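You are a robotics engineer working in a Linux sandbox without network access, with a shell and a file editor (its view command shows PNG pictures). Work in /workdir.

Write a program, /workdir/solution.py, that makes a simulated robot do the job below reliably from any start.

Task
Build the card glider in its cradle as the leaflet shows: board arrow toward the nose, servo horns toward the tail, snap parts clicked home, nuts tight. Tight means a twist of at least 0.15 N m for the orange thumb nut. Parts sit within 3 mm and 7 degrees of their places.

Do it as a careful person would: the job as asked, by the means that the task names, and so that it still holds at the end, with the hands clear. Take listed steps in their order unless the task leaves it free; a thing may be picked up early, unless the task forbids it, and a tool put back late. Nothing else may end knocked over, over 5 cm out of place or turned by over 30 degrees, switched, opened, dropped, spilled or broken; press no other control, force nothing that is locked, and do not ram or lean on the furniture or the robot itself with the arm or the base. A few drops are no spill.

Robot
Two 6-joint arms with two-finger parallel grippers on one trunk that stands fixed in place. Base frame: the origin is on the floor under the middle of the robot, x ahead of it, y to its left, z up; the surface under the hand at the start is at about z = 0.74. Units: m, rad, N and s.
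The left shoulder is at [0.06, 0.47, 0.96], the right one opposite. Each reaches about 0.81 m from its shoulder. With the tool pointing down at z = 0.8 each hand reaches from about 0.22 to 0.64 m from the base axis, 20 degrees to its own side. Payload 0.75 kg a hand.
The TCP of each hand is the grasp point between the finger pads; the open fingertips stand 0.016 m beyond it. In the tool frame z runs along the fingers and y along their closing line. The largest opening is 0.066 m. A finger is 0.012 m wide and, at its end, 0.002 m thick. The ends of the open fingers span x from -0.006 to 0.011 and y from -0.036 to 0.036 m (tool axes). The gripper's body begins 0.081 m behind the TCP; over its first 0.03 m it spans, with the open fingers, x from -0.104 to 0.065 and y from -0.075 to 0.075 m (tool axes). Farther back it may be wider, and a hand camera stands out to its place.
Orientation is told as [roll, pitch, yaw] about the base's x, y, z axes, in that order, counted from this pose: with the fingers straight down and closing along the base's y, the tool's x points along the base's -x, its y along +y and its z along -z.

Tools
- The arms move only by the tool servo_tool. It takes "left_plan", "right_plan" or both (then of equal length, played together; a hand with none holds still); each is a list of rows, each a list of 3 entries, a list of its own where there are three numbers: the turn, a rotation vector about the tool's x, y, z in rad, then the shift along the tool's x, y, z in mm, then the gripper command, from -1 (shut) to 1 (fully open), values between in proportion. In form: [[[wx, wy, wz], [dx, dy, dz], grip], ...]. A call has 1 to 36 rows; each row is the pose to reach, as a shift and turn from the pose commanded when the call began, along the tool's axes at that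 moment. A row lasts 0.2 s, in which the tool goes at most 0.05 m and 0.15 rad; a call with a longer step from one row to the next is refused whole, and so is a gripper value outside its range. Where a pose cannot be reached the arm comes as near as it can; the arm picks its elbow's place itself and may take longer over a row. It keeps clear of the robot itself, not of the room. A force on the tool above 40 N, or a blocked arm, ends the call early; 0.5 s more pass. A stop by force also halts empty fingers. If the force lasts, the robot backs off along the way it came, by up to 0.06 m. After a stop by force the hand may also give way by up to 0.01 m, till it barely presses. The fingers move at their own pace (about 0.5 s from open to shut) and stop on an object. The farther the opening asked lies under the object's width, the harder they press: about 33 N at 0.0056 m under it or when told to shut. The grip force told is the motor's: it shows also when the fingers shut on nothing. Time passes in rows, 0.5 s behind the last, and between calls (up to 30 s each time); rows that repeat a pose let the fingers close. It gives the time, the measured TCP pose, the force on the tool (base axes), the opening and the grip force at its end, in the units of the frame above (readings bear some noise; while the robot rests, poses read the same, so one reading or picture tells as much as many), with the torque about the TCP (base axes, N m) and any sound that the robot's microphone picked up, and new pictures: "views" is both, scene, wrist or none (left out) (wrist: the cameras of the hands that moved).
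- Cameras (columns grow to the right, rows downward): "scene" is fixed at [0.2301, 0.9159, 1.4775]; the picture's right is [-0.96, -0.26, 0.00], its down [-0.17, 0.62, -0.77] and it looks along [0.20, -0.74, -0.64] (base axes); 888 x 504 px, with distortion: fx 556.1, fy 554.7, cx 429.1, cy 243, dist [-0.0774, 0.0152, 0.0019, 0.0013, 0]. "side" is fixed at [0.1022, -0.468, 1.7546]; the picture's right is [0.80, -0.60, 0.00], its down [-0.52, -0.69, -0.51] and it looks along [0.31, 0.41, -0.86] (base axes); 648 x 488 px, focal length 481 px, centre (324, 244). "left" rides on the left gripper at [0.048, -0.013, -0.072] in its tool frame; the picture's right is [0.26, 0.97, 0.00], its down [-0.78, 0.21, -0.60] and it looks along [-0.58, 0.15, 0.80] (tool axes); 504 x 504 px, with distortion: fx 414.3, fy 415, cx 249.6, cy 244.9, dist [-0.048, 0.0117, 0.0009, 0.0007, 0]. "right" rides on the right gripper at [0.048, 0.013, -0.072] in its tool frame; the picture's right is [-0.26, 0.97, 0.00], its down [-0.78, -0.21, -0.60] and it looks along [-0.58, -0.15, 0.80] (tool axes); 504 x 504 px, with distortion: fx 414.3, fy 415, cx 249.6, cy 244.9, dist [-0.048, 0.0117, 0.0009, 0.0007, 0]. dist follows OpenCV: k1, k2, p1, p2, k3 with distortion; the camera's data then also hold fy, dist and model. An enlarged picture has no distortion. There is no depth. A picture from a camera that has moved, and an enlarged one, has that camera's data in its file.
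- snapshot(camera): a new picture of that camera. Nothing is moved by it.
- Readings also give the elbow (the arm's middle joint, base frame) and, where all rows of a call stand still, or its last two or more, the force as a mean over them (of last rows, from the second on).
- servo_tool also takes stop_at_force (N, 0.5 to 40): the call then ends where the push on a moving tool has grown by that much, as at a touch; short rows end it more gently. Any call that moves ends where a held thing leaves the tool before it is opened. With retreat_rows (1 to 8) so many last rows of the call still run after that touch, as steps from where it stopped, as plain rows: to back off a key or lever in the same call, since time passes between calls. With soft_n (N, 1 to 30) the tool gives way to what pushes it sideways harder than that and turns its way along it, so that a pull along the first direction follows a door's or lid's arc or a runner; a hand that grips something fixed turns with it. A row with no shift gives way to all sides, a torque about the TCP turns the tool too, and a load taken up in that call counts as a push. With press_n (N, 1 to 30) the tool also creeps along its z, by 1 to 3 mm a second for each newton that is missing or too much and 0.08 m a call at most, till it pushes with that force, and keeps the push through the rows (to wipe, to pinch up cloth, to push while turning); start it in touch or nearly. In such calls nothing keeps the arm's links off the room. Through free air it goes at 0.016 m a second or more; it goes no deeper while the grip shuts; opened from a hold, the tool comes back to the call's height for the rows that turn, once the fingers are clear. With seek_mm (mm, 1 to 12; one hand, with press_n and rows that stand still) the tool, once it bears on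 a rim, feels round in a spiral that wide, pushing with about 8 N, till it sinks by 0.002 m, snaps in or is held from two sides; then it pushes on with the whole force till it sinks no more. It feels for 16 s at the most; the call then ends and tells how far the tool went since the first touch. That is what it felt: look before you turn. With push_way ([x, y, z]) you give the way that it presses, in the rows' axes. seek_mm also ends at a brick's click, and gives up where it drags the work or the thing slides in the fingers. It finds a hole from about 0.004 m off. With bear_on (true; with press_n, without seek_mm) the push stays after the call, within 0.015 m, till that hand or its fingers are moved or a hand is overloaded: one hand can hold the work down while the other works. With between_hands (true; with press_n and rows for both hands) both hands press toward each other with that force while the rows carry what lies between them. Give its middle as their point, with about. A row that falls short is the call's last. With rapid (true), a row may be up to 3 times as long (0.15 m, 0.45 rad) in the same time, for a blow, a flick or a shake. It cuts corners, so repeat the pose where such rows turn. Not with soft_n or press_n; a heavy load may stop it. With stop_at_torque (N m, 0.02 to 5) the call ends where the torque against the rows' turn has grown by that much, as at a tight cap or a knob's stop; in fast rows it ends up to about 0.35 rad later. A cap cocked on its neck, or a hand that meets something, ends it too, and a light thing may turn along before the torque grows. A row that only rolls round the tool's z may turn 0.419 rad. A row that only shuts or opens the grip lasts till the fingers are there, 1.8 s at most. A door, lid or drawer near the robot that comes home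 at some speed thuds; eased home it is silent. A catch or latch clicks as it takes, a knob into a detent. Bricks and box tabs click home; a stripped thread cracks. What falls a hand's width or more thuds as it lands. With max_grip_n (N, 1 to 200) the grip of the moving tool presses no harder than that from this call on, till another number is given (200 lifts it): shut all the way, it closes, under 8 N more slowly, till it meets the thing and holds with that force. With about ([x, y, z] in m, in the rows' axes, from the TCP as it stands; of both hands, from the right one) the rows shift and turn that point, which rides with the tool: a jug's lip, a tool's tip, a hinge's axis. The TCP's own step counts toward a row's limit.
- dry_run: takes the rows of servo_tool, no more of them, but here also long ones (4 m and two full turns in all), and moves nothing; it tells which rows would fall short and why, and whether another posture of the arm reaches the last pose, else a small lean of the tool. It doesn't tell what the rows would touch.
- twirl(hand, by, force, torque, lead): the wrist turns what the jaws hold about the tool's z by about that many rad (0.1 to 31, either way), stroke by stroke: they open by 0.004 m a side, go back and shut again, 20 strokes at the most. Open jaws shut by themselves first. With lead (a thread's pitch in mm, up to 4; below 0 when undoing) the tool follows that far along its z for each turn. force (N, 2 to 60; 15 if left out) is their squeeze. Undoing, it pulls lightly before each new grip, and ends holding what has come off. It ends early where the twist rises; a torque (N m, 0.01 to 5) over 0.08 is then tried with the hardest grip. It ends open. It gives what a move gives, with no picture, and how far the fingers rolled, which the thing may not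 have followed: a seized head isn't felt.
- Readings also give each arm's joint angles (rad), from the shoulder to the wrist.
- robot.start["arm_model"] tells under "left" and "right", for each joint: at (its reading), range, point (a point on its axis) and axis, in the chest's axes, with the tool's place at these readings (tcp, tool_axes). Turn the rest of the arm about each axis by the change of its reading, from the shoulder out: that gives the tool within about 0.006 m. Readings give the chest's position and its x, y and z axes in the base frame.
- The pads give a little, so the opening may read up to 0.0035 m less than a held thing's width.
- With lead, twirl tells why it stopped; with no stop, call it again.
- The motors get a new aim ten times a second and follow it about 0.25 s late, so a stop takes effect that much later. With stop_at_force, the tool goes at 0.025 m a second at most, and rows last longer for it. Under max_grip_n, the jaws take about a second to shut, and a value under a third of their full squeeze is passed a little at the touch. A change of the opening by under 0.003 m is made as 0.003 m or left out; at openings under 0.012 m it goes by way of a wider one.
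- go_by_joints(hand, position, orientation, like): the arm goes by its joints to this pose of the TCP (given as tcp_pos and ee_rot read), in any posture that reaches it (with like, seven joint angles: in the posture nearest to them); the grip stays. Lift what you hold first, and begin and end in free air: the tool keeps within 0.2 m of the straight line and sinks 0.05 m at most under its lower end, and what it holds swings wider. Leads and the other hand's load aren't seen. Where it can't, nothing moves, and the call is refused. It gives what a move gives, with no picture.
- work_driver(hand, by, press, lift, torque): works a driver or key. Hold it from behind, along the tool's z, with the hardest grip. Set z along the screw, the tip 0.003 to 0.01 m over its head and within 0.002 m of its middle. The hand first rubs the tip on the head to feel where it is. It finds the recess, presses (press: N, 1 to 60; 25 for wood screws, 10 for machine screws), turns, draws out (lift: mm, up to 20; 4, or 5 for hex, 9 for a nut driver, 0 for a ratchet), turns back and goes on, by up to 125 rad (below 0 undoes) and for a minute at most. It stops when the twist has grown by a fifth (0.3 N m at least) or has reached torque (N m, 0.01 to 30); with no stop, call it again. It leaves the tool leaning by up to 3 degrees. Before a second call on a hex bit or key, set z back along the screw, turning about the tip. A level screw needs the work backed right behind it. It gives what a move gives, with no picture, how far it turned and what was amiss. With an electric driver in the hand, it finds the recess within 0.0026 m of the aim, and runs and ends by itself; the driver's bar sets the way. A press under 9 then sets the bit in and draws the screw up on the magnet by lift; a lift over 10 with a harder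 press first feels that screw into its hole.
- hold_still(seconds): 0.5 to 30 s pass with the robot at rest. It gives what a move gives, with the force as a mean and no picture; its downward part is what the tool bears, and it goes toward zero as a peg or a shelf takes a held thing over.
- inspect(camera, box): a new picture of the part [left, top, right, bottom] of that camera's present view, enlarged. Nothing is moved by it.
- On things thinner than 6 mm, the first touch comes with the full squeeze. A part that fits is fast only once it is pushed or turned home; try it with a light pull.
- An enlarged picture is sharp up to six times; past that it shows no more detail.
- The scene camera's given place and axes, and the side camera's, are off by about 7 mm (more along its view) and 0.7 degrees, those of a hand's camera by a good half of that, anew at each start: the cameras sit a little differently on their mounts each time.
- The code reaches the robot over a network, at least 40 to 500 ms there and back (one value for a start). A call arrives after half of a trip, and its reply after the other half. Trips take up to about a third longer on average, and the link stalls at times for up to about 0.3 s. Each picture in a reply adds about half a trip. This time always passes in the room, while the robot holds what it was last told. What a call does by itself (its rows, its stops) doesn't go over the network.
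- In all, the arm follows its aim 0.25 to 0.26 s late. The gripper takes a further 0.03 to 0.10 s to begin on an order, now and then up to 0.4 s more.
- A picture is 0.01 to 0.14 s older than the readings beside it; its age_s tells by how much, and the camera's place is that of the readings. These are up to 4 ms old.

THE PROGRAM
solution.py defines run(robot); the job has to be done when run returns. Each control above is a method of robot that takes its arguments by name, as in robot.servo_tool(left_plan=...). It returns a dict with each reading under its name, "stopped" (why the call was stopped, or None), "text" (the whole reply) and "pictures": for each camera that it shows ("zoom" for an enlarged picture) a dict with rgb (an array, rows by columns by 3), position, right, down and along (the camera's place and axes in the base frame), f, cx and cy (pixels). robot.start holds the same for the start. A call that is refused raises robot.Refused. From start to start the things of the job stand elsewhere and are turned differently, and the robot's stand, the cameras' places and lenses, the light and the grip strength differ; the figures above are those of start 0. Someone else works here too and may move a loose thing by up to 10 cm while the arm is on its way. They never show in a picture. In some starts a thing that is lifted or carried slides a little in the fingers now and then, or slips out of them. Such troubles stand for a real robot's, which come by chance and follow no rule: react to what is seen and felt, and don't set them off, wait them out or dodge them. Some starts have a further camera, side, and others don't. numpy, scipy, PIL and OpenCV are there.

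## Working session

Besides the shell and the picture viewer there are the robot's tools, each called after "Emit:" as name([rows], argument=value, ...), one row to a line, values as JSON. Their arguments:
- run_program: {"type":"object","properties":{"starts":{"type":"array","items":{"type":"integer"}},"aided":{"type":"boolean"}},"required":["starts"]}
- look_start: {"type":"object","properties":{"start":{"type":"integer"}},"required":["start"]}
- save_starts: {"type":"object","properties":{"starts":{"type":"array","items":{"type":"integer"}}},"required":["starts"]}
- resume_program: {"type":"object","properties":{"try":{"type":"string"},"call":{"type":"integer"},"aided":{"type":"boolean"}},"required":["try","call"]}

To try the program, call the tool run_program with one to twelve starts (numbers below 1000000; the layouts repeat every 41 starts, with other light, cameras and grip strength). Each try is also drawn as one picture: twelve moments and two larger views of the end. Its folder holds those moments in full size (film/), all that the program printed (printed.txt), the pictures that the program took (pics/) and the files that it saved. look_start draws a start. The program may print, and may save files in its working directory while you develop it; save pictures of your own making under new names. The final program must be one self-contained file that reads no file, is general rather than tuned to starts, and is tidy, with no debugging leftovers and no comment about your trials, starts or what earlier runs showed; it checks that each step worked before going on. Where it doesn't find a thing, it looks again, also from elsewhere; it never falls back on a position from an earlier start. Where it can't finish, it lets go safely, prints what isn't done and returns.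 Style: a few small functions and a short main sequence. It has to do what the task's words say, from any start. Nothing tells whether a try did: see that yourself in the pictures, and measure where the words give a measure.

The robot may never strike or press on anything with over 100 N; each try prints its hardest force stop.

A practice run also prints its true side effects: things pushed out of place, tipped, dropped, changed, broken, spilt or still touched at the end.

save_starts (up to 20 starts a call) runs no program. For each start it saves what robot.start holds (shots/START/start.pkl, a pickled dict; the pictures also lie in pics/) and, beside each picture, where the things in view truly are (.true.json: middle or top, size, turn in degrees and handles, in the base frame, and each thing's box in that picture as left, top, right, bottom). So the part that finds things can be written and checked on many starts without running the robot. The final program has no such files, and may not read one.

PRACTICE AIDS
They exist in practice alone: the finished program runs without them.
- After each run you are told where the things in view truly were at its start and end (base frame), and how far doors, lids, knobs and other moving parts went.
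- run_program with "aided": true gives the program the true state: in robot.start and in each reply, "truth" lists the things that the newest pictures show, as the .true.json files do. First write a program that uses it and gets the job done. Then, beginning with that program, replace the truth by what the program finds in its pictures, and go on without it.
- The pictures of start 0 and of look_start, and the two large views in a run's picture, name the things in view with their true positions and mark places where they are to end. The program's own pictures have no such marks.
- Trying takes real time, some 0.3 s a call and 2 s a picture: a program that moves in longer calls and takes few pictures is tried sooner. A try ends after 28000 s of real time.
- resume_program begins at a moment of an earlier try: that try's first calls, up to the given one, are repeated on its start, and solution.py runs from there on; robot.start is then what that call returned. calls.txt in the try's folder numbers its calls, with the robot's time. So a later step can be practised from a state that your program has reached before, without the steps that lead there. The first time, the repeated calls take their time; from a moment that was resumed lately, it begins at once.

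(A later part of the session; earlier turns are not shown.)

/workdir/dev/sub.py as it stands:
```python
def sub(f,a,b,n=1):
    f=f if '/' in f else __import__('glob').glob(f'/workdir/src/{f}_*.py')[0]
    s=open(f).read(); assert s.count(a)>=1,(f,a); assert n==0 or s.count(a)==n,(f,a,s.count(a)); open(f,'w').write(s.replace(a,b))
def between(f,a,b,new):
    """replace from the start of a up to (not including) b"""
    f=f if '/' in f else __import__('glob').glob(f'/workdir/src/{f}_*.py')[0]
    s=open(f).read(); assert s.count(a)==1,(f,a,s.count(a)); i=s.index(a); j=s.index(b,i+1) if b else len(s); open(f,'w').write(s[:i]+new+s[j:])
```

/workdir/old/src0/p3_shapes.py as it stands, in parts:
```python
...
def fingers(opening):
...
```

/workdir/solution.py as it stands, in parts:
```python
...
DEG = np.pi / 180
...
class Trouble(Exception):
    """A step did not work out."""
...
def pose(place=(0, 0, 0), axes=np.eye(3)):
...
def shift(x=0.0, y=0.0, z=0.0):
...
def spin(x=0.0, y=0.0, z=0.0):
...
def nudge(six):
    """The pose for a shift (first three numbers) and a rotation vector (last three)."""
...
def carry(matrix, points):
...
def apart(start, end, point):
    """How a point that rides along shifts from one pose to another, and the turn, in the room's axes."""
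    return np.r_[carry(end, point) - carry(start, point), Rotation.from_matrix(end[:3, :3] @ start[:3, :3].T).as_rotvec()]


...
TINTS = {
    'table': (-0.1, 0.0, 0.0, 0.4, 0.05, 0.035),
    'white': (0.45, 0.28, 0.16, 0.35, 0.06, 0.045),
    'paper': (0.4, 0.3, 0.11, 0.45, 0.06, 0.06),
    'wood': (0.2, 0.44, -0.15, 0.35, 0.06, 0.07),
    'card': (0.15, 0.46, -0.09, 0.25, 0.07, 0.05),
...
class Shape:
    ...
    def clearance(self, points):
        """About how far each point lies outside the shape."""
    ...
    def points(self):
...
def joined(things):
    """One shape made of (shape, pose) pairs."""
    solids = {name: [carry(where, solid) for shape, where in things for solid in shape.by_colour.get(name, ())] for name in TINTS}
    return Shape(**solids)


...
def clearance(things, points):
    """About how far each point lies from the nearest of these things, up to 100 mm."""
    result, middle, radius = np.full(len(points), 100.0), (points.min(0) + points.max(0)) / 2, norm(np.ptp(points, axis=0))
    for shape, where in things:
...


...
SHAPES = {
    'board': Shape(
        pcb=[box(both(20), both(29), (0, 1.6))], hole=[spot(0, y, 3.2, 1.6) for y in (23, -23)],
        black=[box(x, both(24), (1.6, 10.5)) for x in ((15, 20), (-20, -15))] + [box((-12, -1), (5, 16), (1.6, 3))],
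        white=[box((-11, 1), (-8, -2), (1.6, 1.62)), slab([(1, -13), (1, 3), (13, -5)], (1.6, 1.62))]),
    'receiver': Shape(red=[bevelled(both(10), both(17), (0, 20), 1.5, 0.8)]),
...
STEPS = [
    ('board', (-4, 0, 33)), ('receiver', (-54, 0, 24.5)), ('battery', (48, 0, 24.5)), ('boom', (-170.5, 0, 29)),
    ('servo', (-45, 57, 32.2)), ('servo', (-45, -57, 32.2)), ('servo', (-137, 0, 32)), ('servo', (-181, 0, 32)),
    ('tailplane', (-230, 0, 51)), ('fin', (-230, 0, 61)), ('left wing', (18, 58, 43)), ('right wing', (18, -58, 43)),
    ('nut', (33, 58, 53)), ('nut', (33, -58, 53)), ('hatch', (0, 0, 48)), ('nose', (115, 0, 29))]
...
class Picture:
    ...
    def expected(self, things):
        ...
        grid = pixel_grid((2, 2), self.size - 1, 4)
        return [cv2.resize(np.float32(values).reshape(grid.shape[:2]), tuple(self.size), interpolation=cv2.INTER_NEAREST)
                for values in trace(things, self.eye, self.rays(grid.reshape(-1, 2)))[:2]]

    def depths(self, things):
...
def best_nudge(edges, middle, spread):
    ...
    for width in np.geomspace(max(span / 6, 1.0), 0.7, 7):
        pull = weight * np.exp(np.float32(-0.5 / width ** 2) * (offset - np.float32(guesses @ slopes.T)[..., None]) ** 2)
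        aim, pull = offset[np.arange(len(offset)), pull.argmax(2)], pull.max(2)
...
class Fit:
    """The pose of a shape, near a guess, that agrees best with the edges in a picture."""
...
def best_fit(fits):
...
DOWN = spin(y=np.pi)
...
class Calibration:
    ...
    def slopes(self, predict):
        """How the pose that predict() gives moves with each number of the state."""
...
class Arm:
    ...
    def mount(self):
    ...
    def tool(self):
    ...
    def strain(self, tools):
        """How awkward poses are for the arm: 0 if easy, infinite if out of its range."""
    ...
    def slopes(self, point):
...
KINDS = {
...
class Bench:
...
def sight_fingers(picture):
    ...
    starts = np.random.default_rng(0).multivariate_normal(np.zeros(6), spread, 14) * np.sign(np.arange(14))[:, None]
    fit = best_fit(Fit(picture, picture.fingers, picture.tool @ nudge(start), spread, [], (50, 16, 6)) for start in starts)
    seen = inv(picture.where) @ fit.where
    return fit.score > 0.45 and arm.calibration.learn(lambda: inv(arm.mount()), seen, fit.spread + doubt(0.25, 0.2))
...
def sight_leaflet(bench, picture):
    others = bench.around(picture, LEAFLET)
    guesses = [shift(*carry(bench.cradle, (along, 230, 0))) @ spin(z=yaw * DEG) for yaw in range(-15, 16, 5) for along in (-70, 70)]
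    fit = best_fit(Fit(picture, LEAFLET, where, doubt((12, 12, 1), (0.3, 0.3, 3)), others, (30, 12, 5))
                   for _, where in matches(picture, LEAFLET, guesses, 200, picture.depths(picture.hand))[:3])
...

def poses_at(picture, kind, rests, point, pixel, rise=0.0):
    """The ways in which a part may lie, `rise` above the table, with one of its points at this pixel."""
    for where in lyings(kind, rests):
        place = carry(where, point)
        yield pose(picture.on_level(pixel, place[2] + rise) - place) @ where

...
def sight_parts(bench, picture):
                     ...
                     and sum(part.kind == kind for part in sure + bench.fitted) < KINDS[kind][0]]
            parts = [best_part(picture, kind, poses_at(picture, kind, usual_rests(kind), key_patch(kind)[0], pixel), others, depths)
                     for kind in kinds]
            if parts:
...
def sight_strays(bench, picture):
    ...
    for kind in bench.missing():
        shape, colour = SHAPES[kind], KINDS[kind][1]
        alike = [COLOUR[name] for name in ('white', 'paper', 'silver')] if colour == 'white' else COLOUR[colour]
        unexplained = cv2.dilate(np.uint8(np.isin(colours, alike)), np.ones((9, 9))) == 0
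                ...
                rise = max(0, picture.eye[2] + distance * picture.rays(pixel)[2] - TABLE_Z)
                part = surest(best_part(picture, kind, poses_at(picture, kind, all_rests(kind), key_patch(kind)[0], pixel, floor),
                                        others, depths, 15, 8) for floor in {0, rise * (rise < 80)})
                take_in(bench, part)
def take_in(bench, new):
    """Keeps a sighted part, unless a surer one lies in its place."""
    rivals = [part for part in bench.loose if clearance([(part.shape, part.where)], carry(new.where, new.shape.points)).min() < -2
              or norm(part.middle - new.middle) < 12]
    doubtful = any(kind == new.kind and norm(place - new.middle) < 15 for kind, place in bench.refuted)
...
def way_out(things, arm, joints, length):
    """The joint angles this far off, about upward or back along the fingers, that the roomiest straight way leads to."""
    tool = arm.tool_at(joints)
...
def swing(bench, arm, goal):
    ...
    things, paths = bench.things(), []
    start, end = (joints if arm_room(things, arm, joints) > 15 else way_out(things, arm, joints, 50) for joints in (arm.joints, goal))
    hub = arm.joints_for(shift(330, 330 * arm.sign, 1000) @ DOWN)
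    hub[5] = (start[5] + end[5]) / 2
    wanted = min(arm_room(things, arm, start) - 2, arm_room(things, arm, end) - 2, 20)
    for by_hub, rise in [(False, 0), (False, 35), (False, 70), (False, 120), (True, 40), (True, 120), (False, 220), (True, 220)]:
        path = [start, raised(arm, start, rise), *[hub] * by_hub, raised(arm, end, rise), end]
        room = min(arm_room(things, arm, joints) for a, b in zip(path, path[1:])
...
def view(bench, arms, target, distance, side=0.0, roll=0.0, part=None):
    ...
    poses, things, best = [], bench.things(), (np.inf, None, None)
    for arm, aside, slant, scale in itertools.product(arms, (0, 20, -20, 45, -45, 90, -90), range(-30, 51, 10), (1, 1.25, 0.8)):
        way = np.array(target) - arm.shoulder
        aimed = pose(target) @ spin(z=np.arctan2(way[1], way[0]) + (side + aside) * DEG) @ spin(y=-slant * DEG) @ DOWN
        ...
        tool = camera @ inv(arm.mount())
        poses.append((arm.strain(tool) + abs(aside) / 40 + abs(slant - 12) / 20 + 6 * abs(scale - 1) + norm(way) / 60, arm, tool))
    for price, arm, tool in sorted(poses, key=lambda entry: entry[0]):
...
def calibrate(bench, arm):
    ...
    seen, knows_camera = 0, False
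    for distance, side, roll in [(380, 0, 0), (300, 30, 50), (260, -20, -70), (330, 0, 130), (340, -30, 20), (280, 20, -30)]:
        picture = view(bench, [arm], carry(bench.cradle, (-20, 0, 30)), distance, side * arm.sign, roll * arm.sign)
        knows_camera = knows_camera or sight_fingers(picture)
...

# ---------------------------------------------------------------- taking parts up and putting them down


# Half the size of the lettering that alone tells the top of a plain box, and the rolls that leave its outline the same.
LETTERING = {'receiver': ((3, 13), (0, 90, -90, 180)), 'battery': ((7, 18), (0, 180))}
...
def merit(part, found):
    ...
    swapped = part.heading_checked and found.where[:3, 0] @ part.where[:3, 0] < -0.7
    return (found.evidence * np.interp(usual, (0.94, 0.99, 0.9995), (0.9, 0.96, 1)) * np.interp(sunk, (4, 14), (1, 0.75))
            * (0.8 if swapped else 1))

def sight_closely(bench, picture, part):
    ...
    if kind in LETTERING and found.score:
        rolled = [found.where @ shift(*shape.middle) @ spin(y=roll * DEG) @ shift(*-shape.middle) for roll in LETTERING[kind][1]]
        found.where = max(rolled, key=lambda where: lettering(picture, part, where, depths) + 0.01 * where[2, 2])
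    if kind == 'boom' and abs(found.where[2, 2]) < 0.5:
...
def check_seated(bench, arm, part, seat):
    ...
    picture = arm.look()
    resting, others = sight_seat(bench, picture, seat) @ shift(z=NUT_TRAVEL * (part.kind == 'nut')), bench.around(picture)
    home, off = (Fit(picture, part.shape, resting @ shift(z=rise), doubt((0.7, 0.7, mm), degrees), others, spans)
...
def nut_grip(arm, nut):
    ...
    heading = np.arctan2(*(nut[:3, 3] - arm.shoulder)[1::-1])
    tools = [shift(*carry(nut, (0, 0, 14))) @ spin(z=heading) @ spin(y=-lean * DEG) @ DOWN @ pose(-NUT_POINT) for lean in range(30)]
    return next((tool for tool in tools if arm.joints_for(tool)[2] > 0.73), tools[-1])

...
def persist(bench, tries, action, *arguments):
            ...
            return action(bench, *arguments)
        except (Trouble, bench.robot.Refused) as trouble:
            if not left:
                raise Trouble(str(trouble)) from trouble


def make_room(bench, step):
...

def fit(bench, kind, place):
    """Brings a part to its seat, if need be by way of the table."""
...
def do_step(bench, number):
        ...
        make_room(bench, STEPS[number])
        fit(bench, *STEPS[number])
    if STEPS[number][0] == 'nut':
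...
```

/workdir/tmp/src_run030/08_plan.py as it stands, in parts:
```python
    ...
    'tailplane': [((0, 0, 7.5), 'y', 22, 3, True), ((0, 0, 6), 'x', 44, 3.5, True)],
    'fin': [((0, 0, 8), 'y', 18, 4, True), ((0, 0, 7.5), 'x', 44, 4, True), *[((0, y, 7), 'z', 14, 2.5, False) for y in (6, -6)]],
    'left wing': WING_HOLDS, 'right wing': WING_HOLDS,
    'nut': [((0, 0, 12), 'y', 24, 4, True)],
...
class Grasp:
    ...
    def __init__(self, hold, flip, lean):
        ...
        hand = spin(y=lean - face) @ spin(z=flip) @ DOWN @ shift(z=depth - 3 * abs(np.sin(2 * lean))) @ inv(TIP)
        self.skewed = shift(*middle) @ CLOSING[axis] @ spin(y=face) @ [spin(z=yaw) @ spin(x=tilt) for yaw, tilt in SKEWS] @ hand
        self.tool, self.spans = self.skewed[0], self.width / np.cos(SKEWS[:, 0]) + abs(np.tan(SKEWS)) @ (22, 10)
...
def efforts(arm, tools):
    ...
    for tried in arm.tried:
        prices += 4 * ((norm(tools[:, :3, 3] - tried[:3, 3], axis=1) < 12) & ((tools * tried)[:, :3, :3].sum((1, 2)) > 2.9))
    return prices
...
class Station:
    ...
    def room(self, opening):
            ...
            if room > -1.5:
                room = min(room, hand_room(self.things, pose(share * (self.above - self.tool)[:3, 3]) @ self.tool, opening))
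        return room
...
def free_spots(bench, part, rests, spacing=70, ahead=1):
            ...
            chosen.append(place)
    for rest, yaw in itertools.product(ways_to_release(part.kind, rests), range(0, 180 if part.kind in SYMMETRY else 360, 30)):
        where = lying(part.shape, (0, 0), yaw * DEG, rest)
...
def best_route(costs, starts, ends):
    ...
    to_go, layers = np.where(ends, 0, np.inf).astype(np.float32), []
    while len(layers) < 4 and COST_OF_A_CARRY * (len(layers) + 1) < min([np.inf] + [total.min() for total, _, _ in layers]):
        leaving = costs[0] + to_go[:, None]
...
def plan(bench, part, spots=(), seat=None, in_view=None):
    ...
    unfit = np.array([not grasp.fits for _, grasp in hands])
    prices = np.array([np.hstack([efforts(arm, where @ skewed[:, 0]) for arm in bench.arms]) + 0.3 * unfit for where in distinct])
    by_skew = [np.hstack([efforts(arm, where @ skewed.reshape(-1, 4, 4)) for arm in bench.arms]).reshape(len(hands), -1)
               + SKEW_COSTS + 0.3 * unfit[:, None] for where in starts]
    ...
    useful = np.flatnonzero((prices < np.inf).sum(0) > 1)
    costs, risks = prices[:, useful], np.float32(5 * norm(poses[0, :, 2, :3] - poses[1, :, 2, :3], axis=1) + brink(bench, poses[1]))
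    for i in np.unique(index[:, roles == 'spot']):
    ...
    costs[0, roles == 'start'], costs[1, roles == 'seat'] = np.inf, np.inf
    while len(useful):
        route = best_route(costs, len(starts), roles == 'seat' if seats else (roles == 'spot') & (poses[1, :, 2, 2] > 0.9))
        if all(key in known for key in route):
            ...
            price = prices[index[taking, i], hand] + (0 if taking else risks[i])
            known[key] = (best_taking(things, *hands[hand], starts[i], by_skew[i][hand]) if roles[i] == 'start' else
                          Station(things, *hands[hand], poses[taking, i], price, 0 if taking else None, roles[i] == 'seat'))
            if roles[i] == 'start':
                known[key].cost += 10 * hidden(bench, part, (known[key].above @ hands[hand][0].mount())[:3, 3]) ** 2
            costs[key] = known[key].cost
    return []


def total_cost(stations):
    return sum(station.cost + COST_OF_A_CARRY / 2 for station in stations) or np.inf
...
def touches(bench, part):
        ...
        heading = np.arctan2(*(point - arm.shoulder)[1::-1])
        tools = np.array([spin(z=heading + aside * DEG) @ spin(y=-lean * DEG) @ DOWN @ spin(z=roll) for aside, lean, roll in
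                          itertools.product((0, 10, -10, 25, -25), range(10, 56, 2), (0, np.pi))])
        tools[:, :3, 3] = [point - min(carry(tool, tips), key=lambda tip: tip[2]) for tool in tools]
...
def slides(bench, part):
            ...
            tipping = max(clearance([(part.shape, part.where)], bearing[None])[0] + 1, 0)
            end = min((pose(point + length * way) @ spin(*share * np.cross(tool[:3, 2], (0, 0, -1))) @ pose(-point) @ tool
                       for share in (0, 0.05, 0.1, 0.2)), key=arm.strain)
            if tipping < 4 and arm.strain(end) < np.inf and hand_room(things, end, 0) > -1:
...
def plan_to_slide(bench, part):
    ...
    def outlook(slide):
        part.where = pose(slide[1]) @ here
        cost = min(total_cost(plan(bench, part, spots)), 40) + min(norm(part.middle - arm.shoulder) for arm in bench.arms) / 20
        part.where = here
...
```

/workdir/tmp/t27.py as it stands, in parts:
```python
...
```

```bash
cd /workdir; dev/py - <<'E'
from sub import *
sub('01',"""    return np.r_[carry(end, point) - carry(start, point), Rotation.from_matrix(end[:3, :3] @ start[:3, :3].T).as_rotvec()]""",
"""    return np.r_[carry(end, point) - carry(start, point),
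                 Rotation.from_matrix(end[:3, :3] @ start[:3, :3].T).as_rotvec()]""")
sub('02',"""    solids = {name: [carry(where, solid) for shape, where in things for solid in shape.by_colour.get(name, ())] for name in TINTS}""",
"""    solids = {name: [carry(where, solid) for shape, where in things for solid in shape.by_colour.get(name, ())]
              for name in TINTS}""")
sub('02',"""    result, middle, radius = np.full(len(points), 100.0), (points.min(0) + points.max(0)) / 2, norm(np.ptp(points, axis=0))""",
"""    result = np.full(len(points), 100.0)
    middle, radius = (points.min(0) + points.max(0)) / 2, norm(np.ptp(points, axis=0))""")
sub('04',"""        return [cv2.resize(np.float32(values).reshape(grid.shape[:2]), tuple(self.size), interpolation=cv2.INTER_NEAREST)
""","""        return [cv2.resize(np.float32(values).reshape(grid.shape[:2]), tuple(self.size),
                           interpolation=cv2.INTER_NEAREST)
""")
sub('04',"""        pull = weight * np.exp(np.float32(-0.5 / width ** 2) * (offset - np.float32(guesses @ slopes.T)[..., None]) ** 2)""",
"""        misses = offset - np.float32(guesses @ slopes.T)[..., None]
        pull = weight * np.exp(np.float32(-0.5 / width ** 2) * misses ** 2)""")
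sub('06',"""    fit = best_fit(Fit(picture, picture.fingers, picture.tool @ nudge(start), spread, [], (50, 16, 6)) for start in starts)""",
"""    fit = best_fit(Fit(picture, picture.fingers, picture.tool @ nudge(start), spread, [], (50, 16, 6))
                   for start in starts)""")
sub('06',"""    guesses = [shift(*carry(bench.cradle, (along, 230, 0))) @ spin(z=yaw * DEG) for yaw in range(-15, 16, 5) for along in (-70, 70)]""",
"""    guesses = [shift(*carry(bench.cradle, (along, 230, 0))) @ spin(z=yaw * DEG)
               for yaw in range(-15, 16, 5) for along in (-70, 70)]""")
sub('06',"""            parts = [best_part(picture, kind, poses_at(picture, kind, usual_rests(kind), key_patch(kind)[0], pixel), others, depths)
""","""            parts = [best_part(picture, kind, poses_at(picture, kind, usual_rests(kind), pixel), others, depths)
""")
sub('06',"""                part = surest(best_part(picture, kind, poses_at(picture, kind, all_rests(kind), key_patch(kind)[0], pixel, floor),
""","""                part = surest(best_part(picture, kind, poses_at(picture, kind, all_rests(kind), pixel, floor),
""")
sub('06',"""def poses_at(picture, kind, rests, point, pixel, rise=0.0):
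    \"\"\"The ways in which a part may lie, `rise` above the table, with one of its points at this pixel.\"\"\"
    for where in lyings(kind, rests):
        place = carry(where, point)
""","""def poses_at(picture, kind, rests, pixel, rise=0.0):
    \"\"\"The ways in which a part may lie, `rise` above the table, with its telling colour at this pixel.\"\"\"
    for where in lyings(kind, rests):
        place = carry(where, key_patch(kind)[0])
""")
sub('06',"""        shape, colour = SHAPES[kind], KINDS[kind][1]
        alike""","""        colour = KINDS[kind][1]
        alike""")
sub('06',"""    rivals = [part for part in bench.loose if clearance([(part.shape, part.where)], carry(new.where, new.shape.points)).min() < -2
""","""    points = carry(new.where, new.shape.points)
    rivals = [part for part in bench.loose if clearance([(part.shape, part.where)], points).min() < -2
""")
sub('07','''"""The joint angles this far off, about upward or back along the fingers, that the roomiest straight way leads to."""''',
'''"""The joint angles at the end of the roomiest straight way this long, about upward or back along the fingers."""''')
sub('07',"""    start, end = (joints if arm_room(things, arm, joints) > 15 else way_out(things, arm, joints, 50) for joints in (arm.joints, goal))""",
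"""    start, end = (joints if arm_room(things, arm, joints) > 15 else way_out(things, arm, joints, 50)
                  for joints in (arm.joints, goal))""")
sub('07',"""    for by_hub, rise in [(False, 0), (False, 35), (False, 70), (False, 120), (True, 40), (True, 120), (False, 220), (True, 220)]:""",
"""    for by_hub, rise in [(False, 0), (False, 35), (False, 70), (False, 120), (True, 40), (True, 120),
                         (False, 220), (True, 220)]:""")
sub('07',"""    for arm, aside, slant, scale in itertools.product(arms, (0, 20, -20, 45, -45, 90, -90), range(-30, 51, 10), (1, 1.25, 0.8)):""",
"""    for arm, aside, slant, scale in itertools.product(arms, (0, 20, -20, 45, -45, 90, -90), range(-30, 51, 10),
                                                      (1, 1.25, 0.8)):""")
sub('07',"""        poses.append((arm.strain(tool) + abs(aside) / 40 + abs(slant - 12) / 20 + 6 * abs(scale - 1) + norm(way) / 60, arm, tool))""",
"""        price = arm.strain(tool) + abs(aside) / 40 + abs(slant - 12) / 20 + 6 * abs(scale - 1) + norm(way) / 60
        poses.append((price, arm, tool))""")
sub('07',"""    for distance, side, roll in [(380, 0, 0), (300, 30, 50), (260, -20, -70), (330, 0, 130), (340, -30, 20), (280, 20, -30)]:""",
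"""    for distance, side, roll in [(380, 0, 0), (300, 30, 50), (260, -20, -70), (330, 0, 130), (340, -30, 20),
                                 (280, 20, -30)]:""")
sub('08',"""((0, 0, 7.5), 'x', 44, 4, True), *[((0, y, 7), 'z', 14, 2.5, False) for y in (6, -6)]],""",
"""((0, 0, 7.5), 'x', 44, 4, True),
            *[((0, y, 7), 'z', 14, 2.5, False) for y in (6, -6)]],""")
sub('08',"""        self.skewed = shift(*middle) @ CLOSING[axis] @ spin(y=face) @ [spin(z=yaw) @ spin(x=tilt) for yaw, tilt in SKEWS] @ hand""",
"""        skews = [spin(z=yaw) @ spin(x=tilt) for yaw, tilt in SKEWS]
        self.skewed = shift(*middle) @ CLOSING[axis] @ spin(y=face) @ skews @ hand""")
sub('08',"""        prices += 4 * ((norm(tools[:, :3, 3] - tried[:3, 3], axis=1) < 12) & ((tools * tried)[:, :3, :3].sum((1, 2)) > 2.9))""",
"""        near = norm(tools[:, :3, 3] - tried[:3, 3], axis=1) < 12
        prices += 4 * (near & ((tools * tried)[:, :3, :3].sum((1, 2)) > 2.9))""")
sub('08',"""                room = min(room, hand_room(self.things, pose(share * (self.above - self.tool)[:3, 3]) @ self.tool, opening))""",
"""                tool = pose(share * (self.above - self.tool)[:3, 3]) @ self.tool
                room = min(room, hand_room(self.things, tool, opening))""")
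sub('08',"""    for rest, yaw in itertools.product(ways_to_release(part.kind, rests), range(0, 180 if part.kind in SYMMETRY else 360, 30)):""",
"""    yaws = range(0, 180 if part.kind in SYMMETRY else 360, 30)
    for rest, yaw in itertools.product(ways_to_release(part.kind, rests), yaws):""")
sub('08',"""    while len(layers) < 4 and COST_OF_A_CARRY * (len(layers) + 1) < min([np.inf] + [total.min() for total, _, _ in layers]):""",
"""    while len(layers) < 4 and all(COST_OF_A_CARRY * (len(layers) + 1) < total.min() for total, _, _ in layers):""")
sub('08',"""    prices = np.array([np.hstack([efforts(arm, where @ skewed[:, 0]) for arm in bench.arms]) + 0.3 * unfit for where in distinct])""",
"""    prices = np.array([np.hstack([efforts(arm, where @ skewed[:, 0]) for arm in bench.arms]) + 0.3 * unfit
                       for where in distinct])""")
sub('08',"""    costs, risks = prices[:, useful], np.float32(5 * norm(poses[0, :, 2, :3] - poses[1, :, 2, :3], axis=1) + brink(bench, poses[1]))""",
"""    costs = prices[:, useful]
    risks = np.float32(5 * norm(poses[0, :, 2, :3] - poses[1, :, 2, :3], axis=1) + brink(bench, poses[1]))""")
sub('08',"""    while len(useful):
        route = best_route(costs, len(starts), roles == 'seat' if seats else (roles == 'spot') & (poses[1, :, 2, 2] > 0.9))""",
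"""    ends = roles == 'seat' if seats else (roles == 'spot') & (poses[1, :, 2, 2] > 0.9)
    while len(useful):
        route = best_route(costs, len(starts), ends)""")
between('08',"""            known[key] = (best_taking(things""","""            costs[key] = known[key].cost""",
"""            if roles[i] == 'start':
                station = best_taking(things, *hands[hand], starts[i], by_skew[i][hand])
                station.cost += 10 * hidden(bench, part, (station.above @ station.arm.mount())[:3, 3]) ** 2
            else:
                station = Station(things, *hands[hand], poses[taking, i], price, 0 if taking else None,
                                  roles[i] == 'seat')
""")
sub('08',"""            costs[key] = known[key].cost""","""            known[key], costs[key] = station, station.cost""")
sub('08',"""        tools = np.array([spin(z=heading + aside * DEG) @ spin(y=-lean * DEG) @ DOWN @ spin(z=roll) for aside, lean, roll in
                          itertools.product((0, 10, -10, 25, -25), range(10, 56, 2), (0, np.pi))])""",
"""        tools = np.array([spin(z=heading + aside * DEG) @ spin(y=-lean * DEG) @ DOWN @ spin(z=roll)
                          for aside in (0, 10, -10, 25, -25) for lean in range(10, 56, 2) for roll in (0, np.pi)])""")
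sub('08',"""            end = min((pose(point + length * way) @ spin(*share * np.cross(tool[:3, 2], (0, 0, -1))) @ pose(-point) @ tool
""","""            righting = np.cross(tool[:3, 2], (0, 0, -1))
            end = min((pose(point + length * way) @ spin(*share * righting) @ pose(-point) @ tool
""")
sub('08',"""        cost = min(total_cost(plan(bench, part, spots)), 40) + min(norm(part.middle - arm.shoulder) for arm in bench.arms) / 20""",
"""        distance = min(norm(part.middle - arm.shoulder) for arm in bench.arms)
        cost = min(total_cost(plan(bench, part, spots)), 40) + distance / 20""")
sub('09',"""    return (found.evidence * np.interp(usual, (0.94, 0.99, 0.9995), (0.9, 0.96, 1)) * np.interp(sunk, (4, 14), (1, 0.75))
            * (0.8 if swapped else 1))""",
"""    return (found.evidence * np.interp(usual, (0.94, 0.99, 0.9995), (0.9, 0.96, 1))
            * np.interp(sunk, (4, 14), (1, 0.75)) * (0.8 if swapped else 1))""")
sub('09',"""        rolled = [found.where @ shift(*shape.middle) @ spin(y=roll * DEG) @ shift(*-shape.middle) for roll in LETTERING[kind][1]]""",
"""        rolled = [found.where @ shift(*shape.middle) @ spin(y=roll * DEG) @ shift(*-shape.middle)
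                  for roll in LETTERING[kind][1]]""")
sub('09',"""    resting, others = sight_seat(bench, picture, seat) @ shift(z=NUT_TRAVEL * (part.kind == 'nut')), bench.around(picture)""",
"""    resting = sight_seat(bench, picture, seat) @ shift(z=NUT_TRAVEL * (part.kind == 'nut'))
    others = bench.around(picture)""")
sub('10',"""    tools = [shift(*carry(nut, (0, 0, 14))) @ spin(z=heading) @ spin(y=-lean * DEG) @ DOWN @ pose(-NUT_POINT) for lean in range(30)]""",
"""    tools = [shift(*carry(nut, (0, 0, 14))) @ spin(z=heading) @ spin(y=-lean * DEG) @ DOWN @ pose(-NUT_POINT)
             for lean in range(30)]""")
sub('11',"def fit(bench, kind, place):","def install(bench, kind, place):")
sub('11',"        fit(bench, *STEPS[number])","        install(bench, *STEPS[number])")
sub('09',"# ---------------------------------------------------------------- taking parts up and putting them down\n\n\n","# ---------------------------------------------------------------- taking parts up and putting them down\n\n")
E
grep -n "poses_at" src/*.py | cut -c1-150; sed -n 205,232p src/08_plan.py; python dev/build.py; python tmp/t27.py; awk 'length>120' solution.py
```

```text
src/06_bench.py:177:def poses_at(picture, kind, rests, pixel, rise=0.0):
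src/06_bench.py:210:            parts = [best_part(picture, kind, poses_at(picture, kind, usual_rests(kind), pixel), others, depths)
src/06_bench.py:230:                part = surest(best_part(picture, kind, poses_at(picture, kind, all_rests(kind), pixel, floor),
    for i in index[0, roles == 'seat']:
        prices[i] = 2 * prices[i] + np.hstack([squint(arm, distinct[i] @ skewed[:, 0], in_view) for arm in bench.arms])
        prices[i, unfit] = np.inf
    useful = np.flatnonzero((prices < np.inf).sum(0) > 1)
    costs = prices[:, useful]
    risks = np.float32(5 * norm(poses[0, :, 2, :3] - poses[1, :, 2, :3], axis=1) + brink(bench, poses[1]))
    for i in np.unique(index[:, roles == 'spot']):
        possible = costs[i] < np.inf
        costs[i, possible] += crowding(relief.room(distinct[i] @ skewed[useful[possible] % len(every), 0]))
    costs = np.array([costs[index[0]] + risks[:, None], costs[index[1]]])
    costs[0, roles == 'start'], costs[1, roles == 'seat'] = np.inf, np.inf
    ends = roles == 'seat' if seats else (roles == 'spot') & (poses[1, :, 2, 2] > 0.9)
    while len(useful):
        route = best_route(costs, len(starts), ends)
        if all(key in known for key in route):
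            return [known[key] for key in route]
        for key in set(route) - set(known):
            taking, i, hand = *key[:2], useful[key[2]]
            price = prices[index[taking, i], hand] + (0 if taking else risks[i])
            if roles[i] == 'start':
                station = best_taking(things, *hands[hand], starts[i], by_skew[i][hand])
                station.cost += 10 * hidden(bench, part, (station.above @ station.arm.mount())[:3, 3]) ** 2
            else:
                station = Station(things, *hands[hand], poses[taking, i], price, 0 if taking else None,
                                  roles[i] == 'seat')
            known[key], costs[key] = station, station.cost
    return []

2063 lines
unused ['run']
```

```bash
cd /workdir; dev/py - <<'E'
from sub import *
sub('11',"except (Trouble, bench.robot.Refused) as trouble:","except (Trouble, ValueError, bench.robot.Refused) as trouble:")
E
timeout 500 dev/py tmp/t53.py | grep -v "blob\|stray"; python dev/build.py; python tmp/t27.py; cp solution.py tmp/final_v1.py; cp -r src tmp/src_v1; tail -60 solution.py; python -c "
import random; r=random.SystemRandom(); s=[r.randrange(200,1000000) for _ in range(11)]; print(s,[x%41 for x in s])"
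```

```text
23 fin 1015 [ 245. -329.  746.] [628. 618. 777.] [('left', 0.2, array([273., 495.])), ('left', 0.2, array([512., 478.])), ('left', 1.6, array([512., 478.])), ('left', 7.9, array([410., 440.]))] 6.8
22 boom 76 [ 270. -380.  762.] [611. 581. 762.] [('left', 0.0, array([531., 444.])), ('left', 0.3, array([460., 330.]))] 1.2
10 boom 106 [ 250. -441.  762.] [611. 540. 762.] [('left', 0.0, array([449., 304.])), ('left', 0.5, array([410.,  80.]))] 0.2
26 boom 278 [ 263. -451.  754.] [620. 605. 766.] [('left', 0.7, array([284., 456.])), ('left', 7.5, array([484., 604.])), ('left', 0.0, array([490., 601.])), ('left', 0.3, array([460., 230.]))] 2.1
34 fin 1142 [ 245. -429.  746.] [628. 618. 777.] [('left', 1.0, array([361., 413.])), ('left', 2.3, array([452., 602.])), ('left', 0.0, array([452., 600.])), ('left', 0.5, array([410., 340.]))] 4.3
[('battery', 0.64), ('nose', 0.71), ('left wing', 0.78), ('fin', 0.73), ('boom', 0.59), ('tailplane', 0.8), ('hatch', 0.56), ('servo', 0.64), ('servo', 0.62), ('servo', 0.63), ('board', 0.68)] [ 241.95 -507.28  740.  ] [757.71 724.57 740.  ]
2063 lines
unused ['run']
    """Brings a part to its seat, if need be by way of the table."""
    for _ in range(8):
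        part, stations = choose(bench, kind, shift(*place))
        if not stations:
            slide(bench, part)
            continue
        seat = inv(bench.cradle) @ stations[-1].where
        take(bench, part, stations[0])
        if len(stations) == 2:
            put_in(bench, stations[1], seat)
            return check_seated(bench, stations[1].arm, part, seat)
        set_down(bench, stations[1])
    raise Trouble(f'the {kind} cannot be brought to its seat')


def do_step(bench, number):
    if len(bench.fitted) == number:
        make_room(bench, STEPS[number])
        install(bench, *STEPS[number])
    if STEPS[number][0] == 'nut':
        tighten(bench, bench.fitted[-1])
    for arm in bench.arms:
        arm.tried.clear()


def get_bearings(bench):
    bench.reset()
    find_cradle(bench, bench.arms[0])
    for arm in bench.arms:
        calibrate(bench, arm)


def get_ready(bench):
    persist(bench, 3, get_bearings)
    for arm in reversed(bench.arms):
        persist(bench, 2, survey, arm)
    persist(bench, 2, search, (45, -45), lambda: not bench.missing())


def clear_hands(bench):
    for arm in bench.arms:
        if arm.held:
            put_away(bench, arm)
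        park(bench, arm)


def run(robot):
    bench, done = Bench(robot), 0
    try:
        get_ready(bench)
        for number in range(len(STEPS)):
            persist(bench, 10, do_step, number)
            done += 1
    except Trouble as trouble:
        print(f'Stopped: {trouble}.')
    try:
        persist(bench, 3, clear_hands)
    except Trouble as trouble:
        print(f'The hands could not be cleared: {trouble}.')
    print('Not done: ' + ', '.join(kind for kind, _ in STEPS[done:]) if done < len(STEPS) else 'The glider is built.')
[894170, 443652, 749904, 583676, 827462, 21768, 160119, 501476, 164121, 484136, 245014] [1, 32, 14, 0, 0, 38, 14, 5, 39, 8, 39]
```

```bash
cd /workdir; dev/py - <<'E'
from sub import *
sub('11',"""                raise Trouble(str(trouble)) from trouble
""","""                raise Trouble(str(trouble)) from trouble
            print(f'Trying again, since {trouble}.')
""")
E
python dev/build.py; python tmp/t27.py; cp solution.py tmp/final_v1.py; rm -r tmp/src_v1; cp -r src tmp/src_v1; grep -n -A14 "^def persist" solution.py
```

```text
2064 lines
unused ['run']
1959:def persist(bench, tries, action, *arguments):
1960-    """Does an action, and starts it over after each mishap."""
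1961-    for left in reversed(range(tries)):
1962-        try:
1963-            if left < tries - 1:
1964-                recover(bench)
1965-            return action(bench, *arguments)
1966-        except (Trouble, ValueError, bench.robot.Refused) as trouble:
1967-            if not left:
1968-                raise Trouble(str(trouble)) from trouble
1969-            print(f'Trying again, since {trouble}.')
1970-
1971-
1972-def make_room(bench, step):
1973-    """Moves the loose parts away that the part of this step would overhang."""
```

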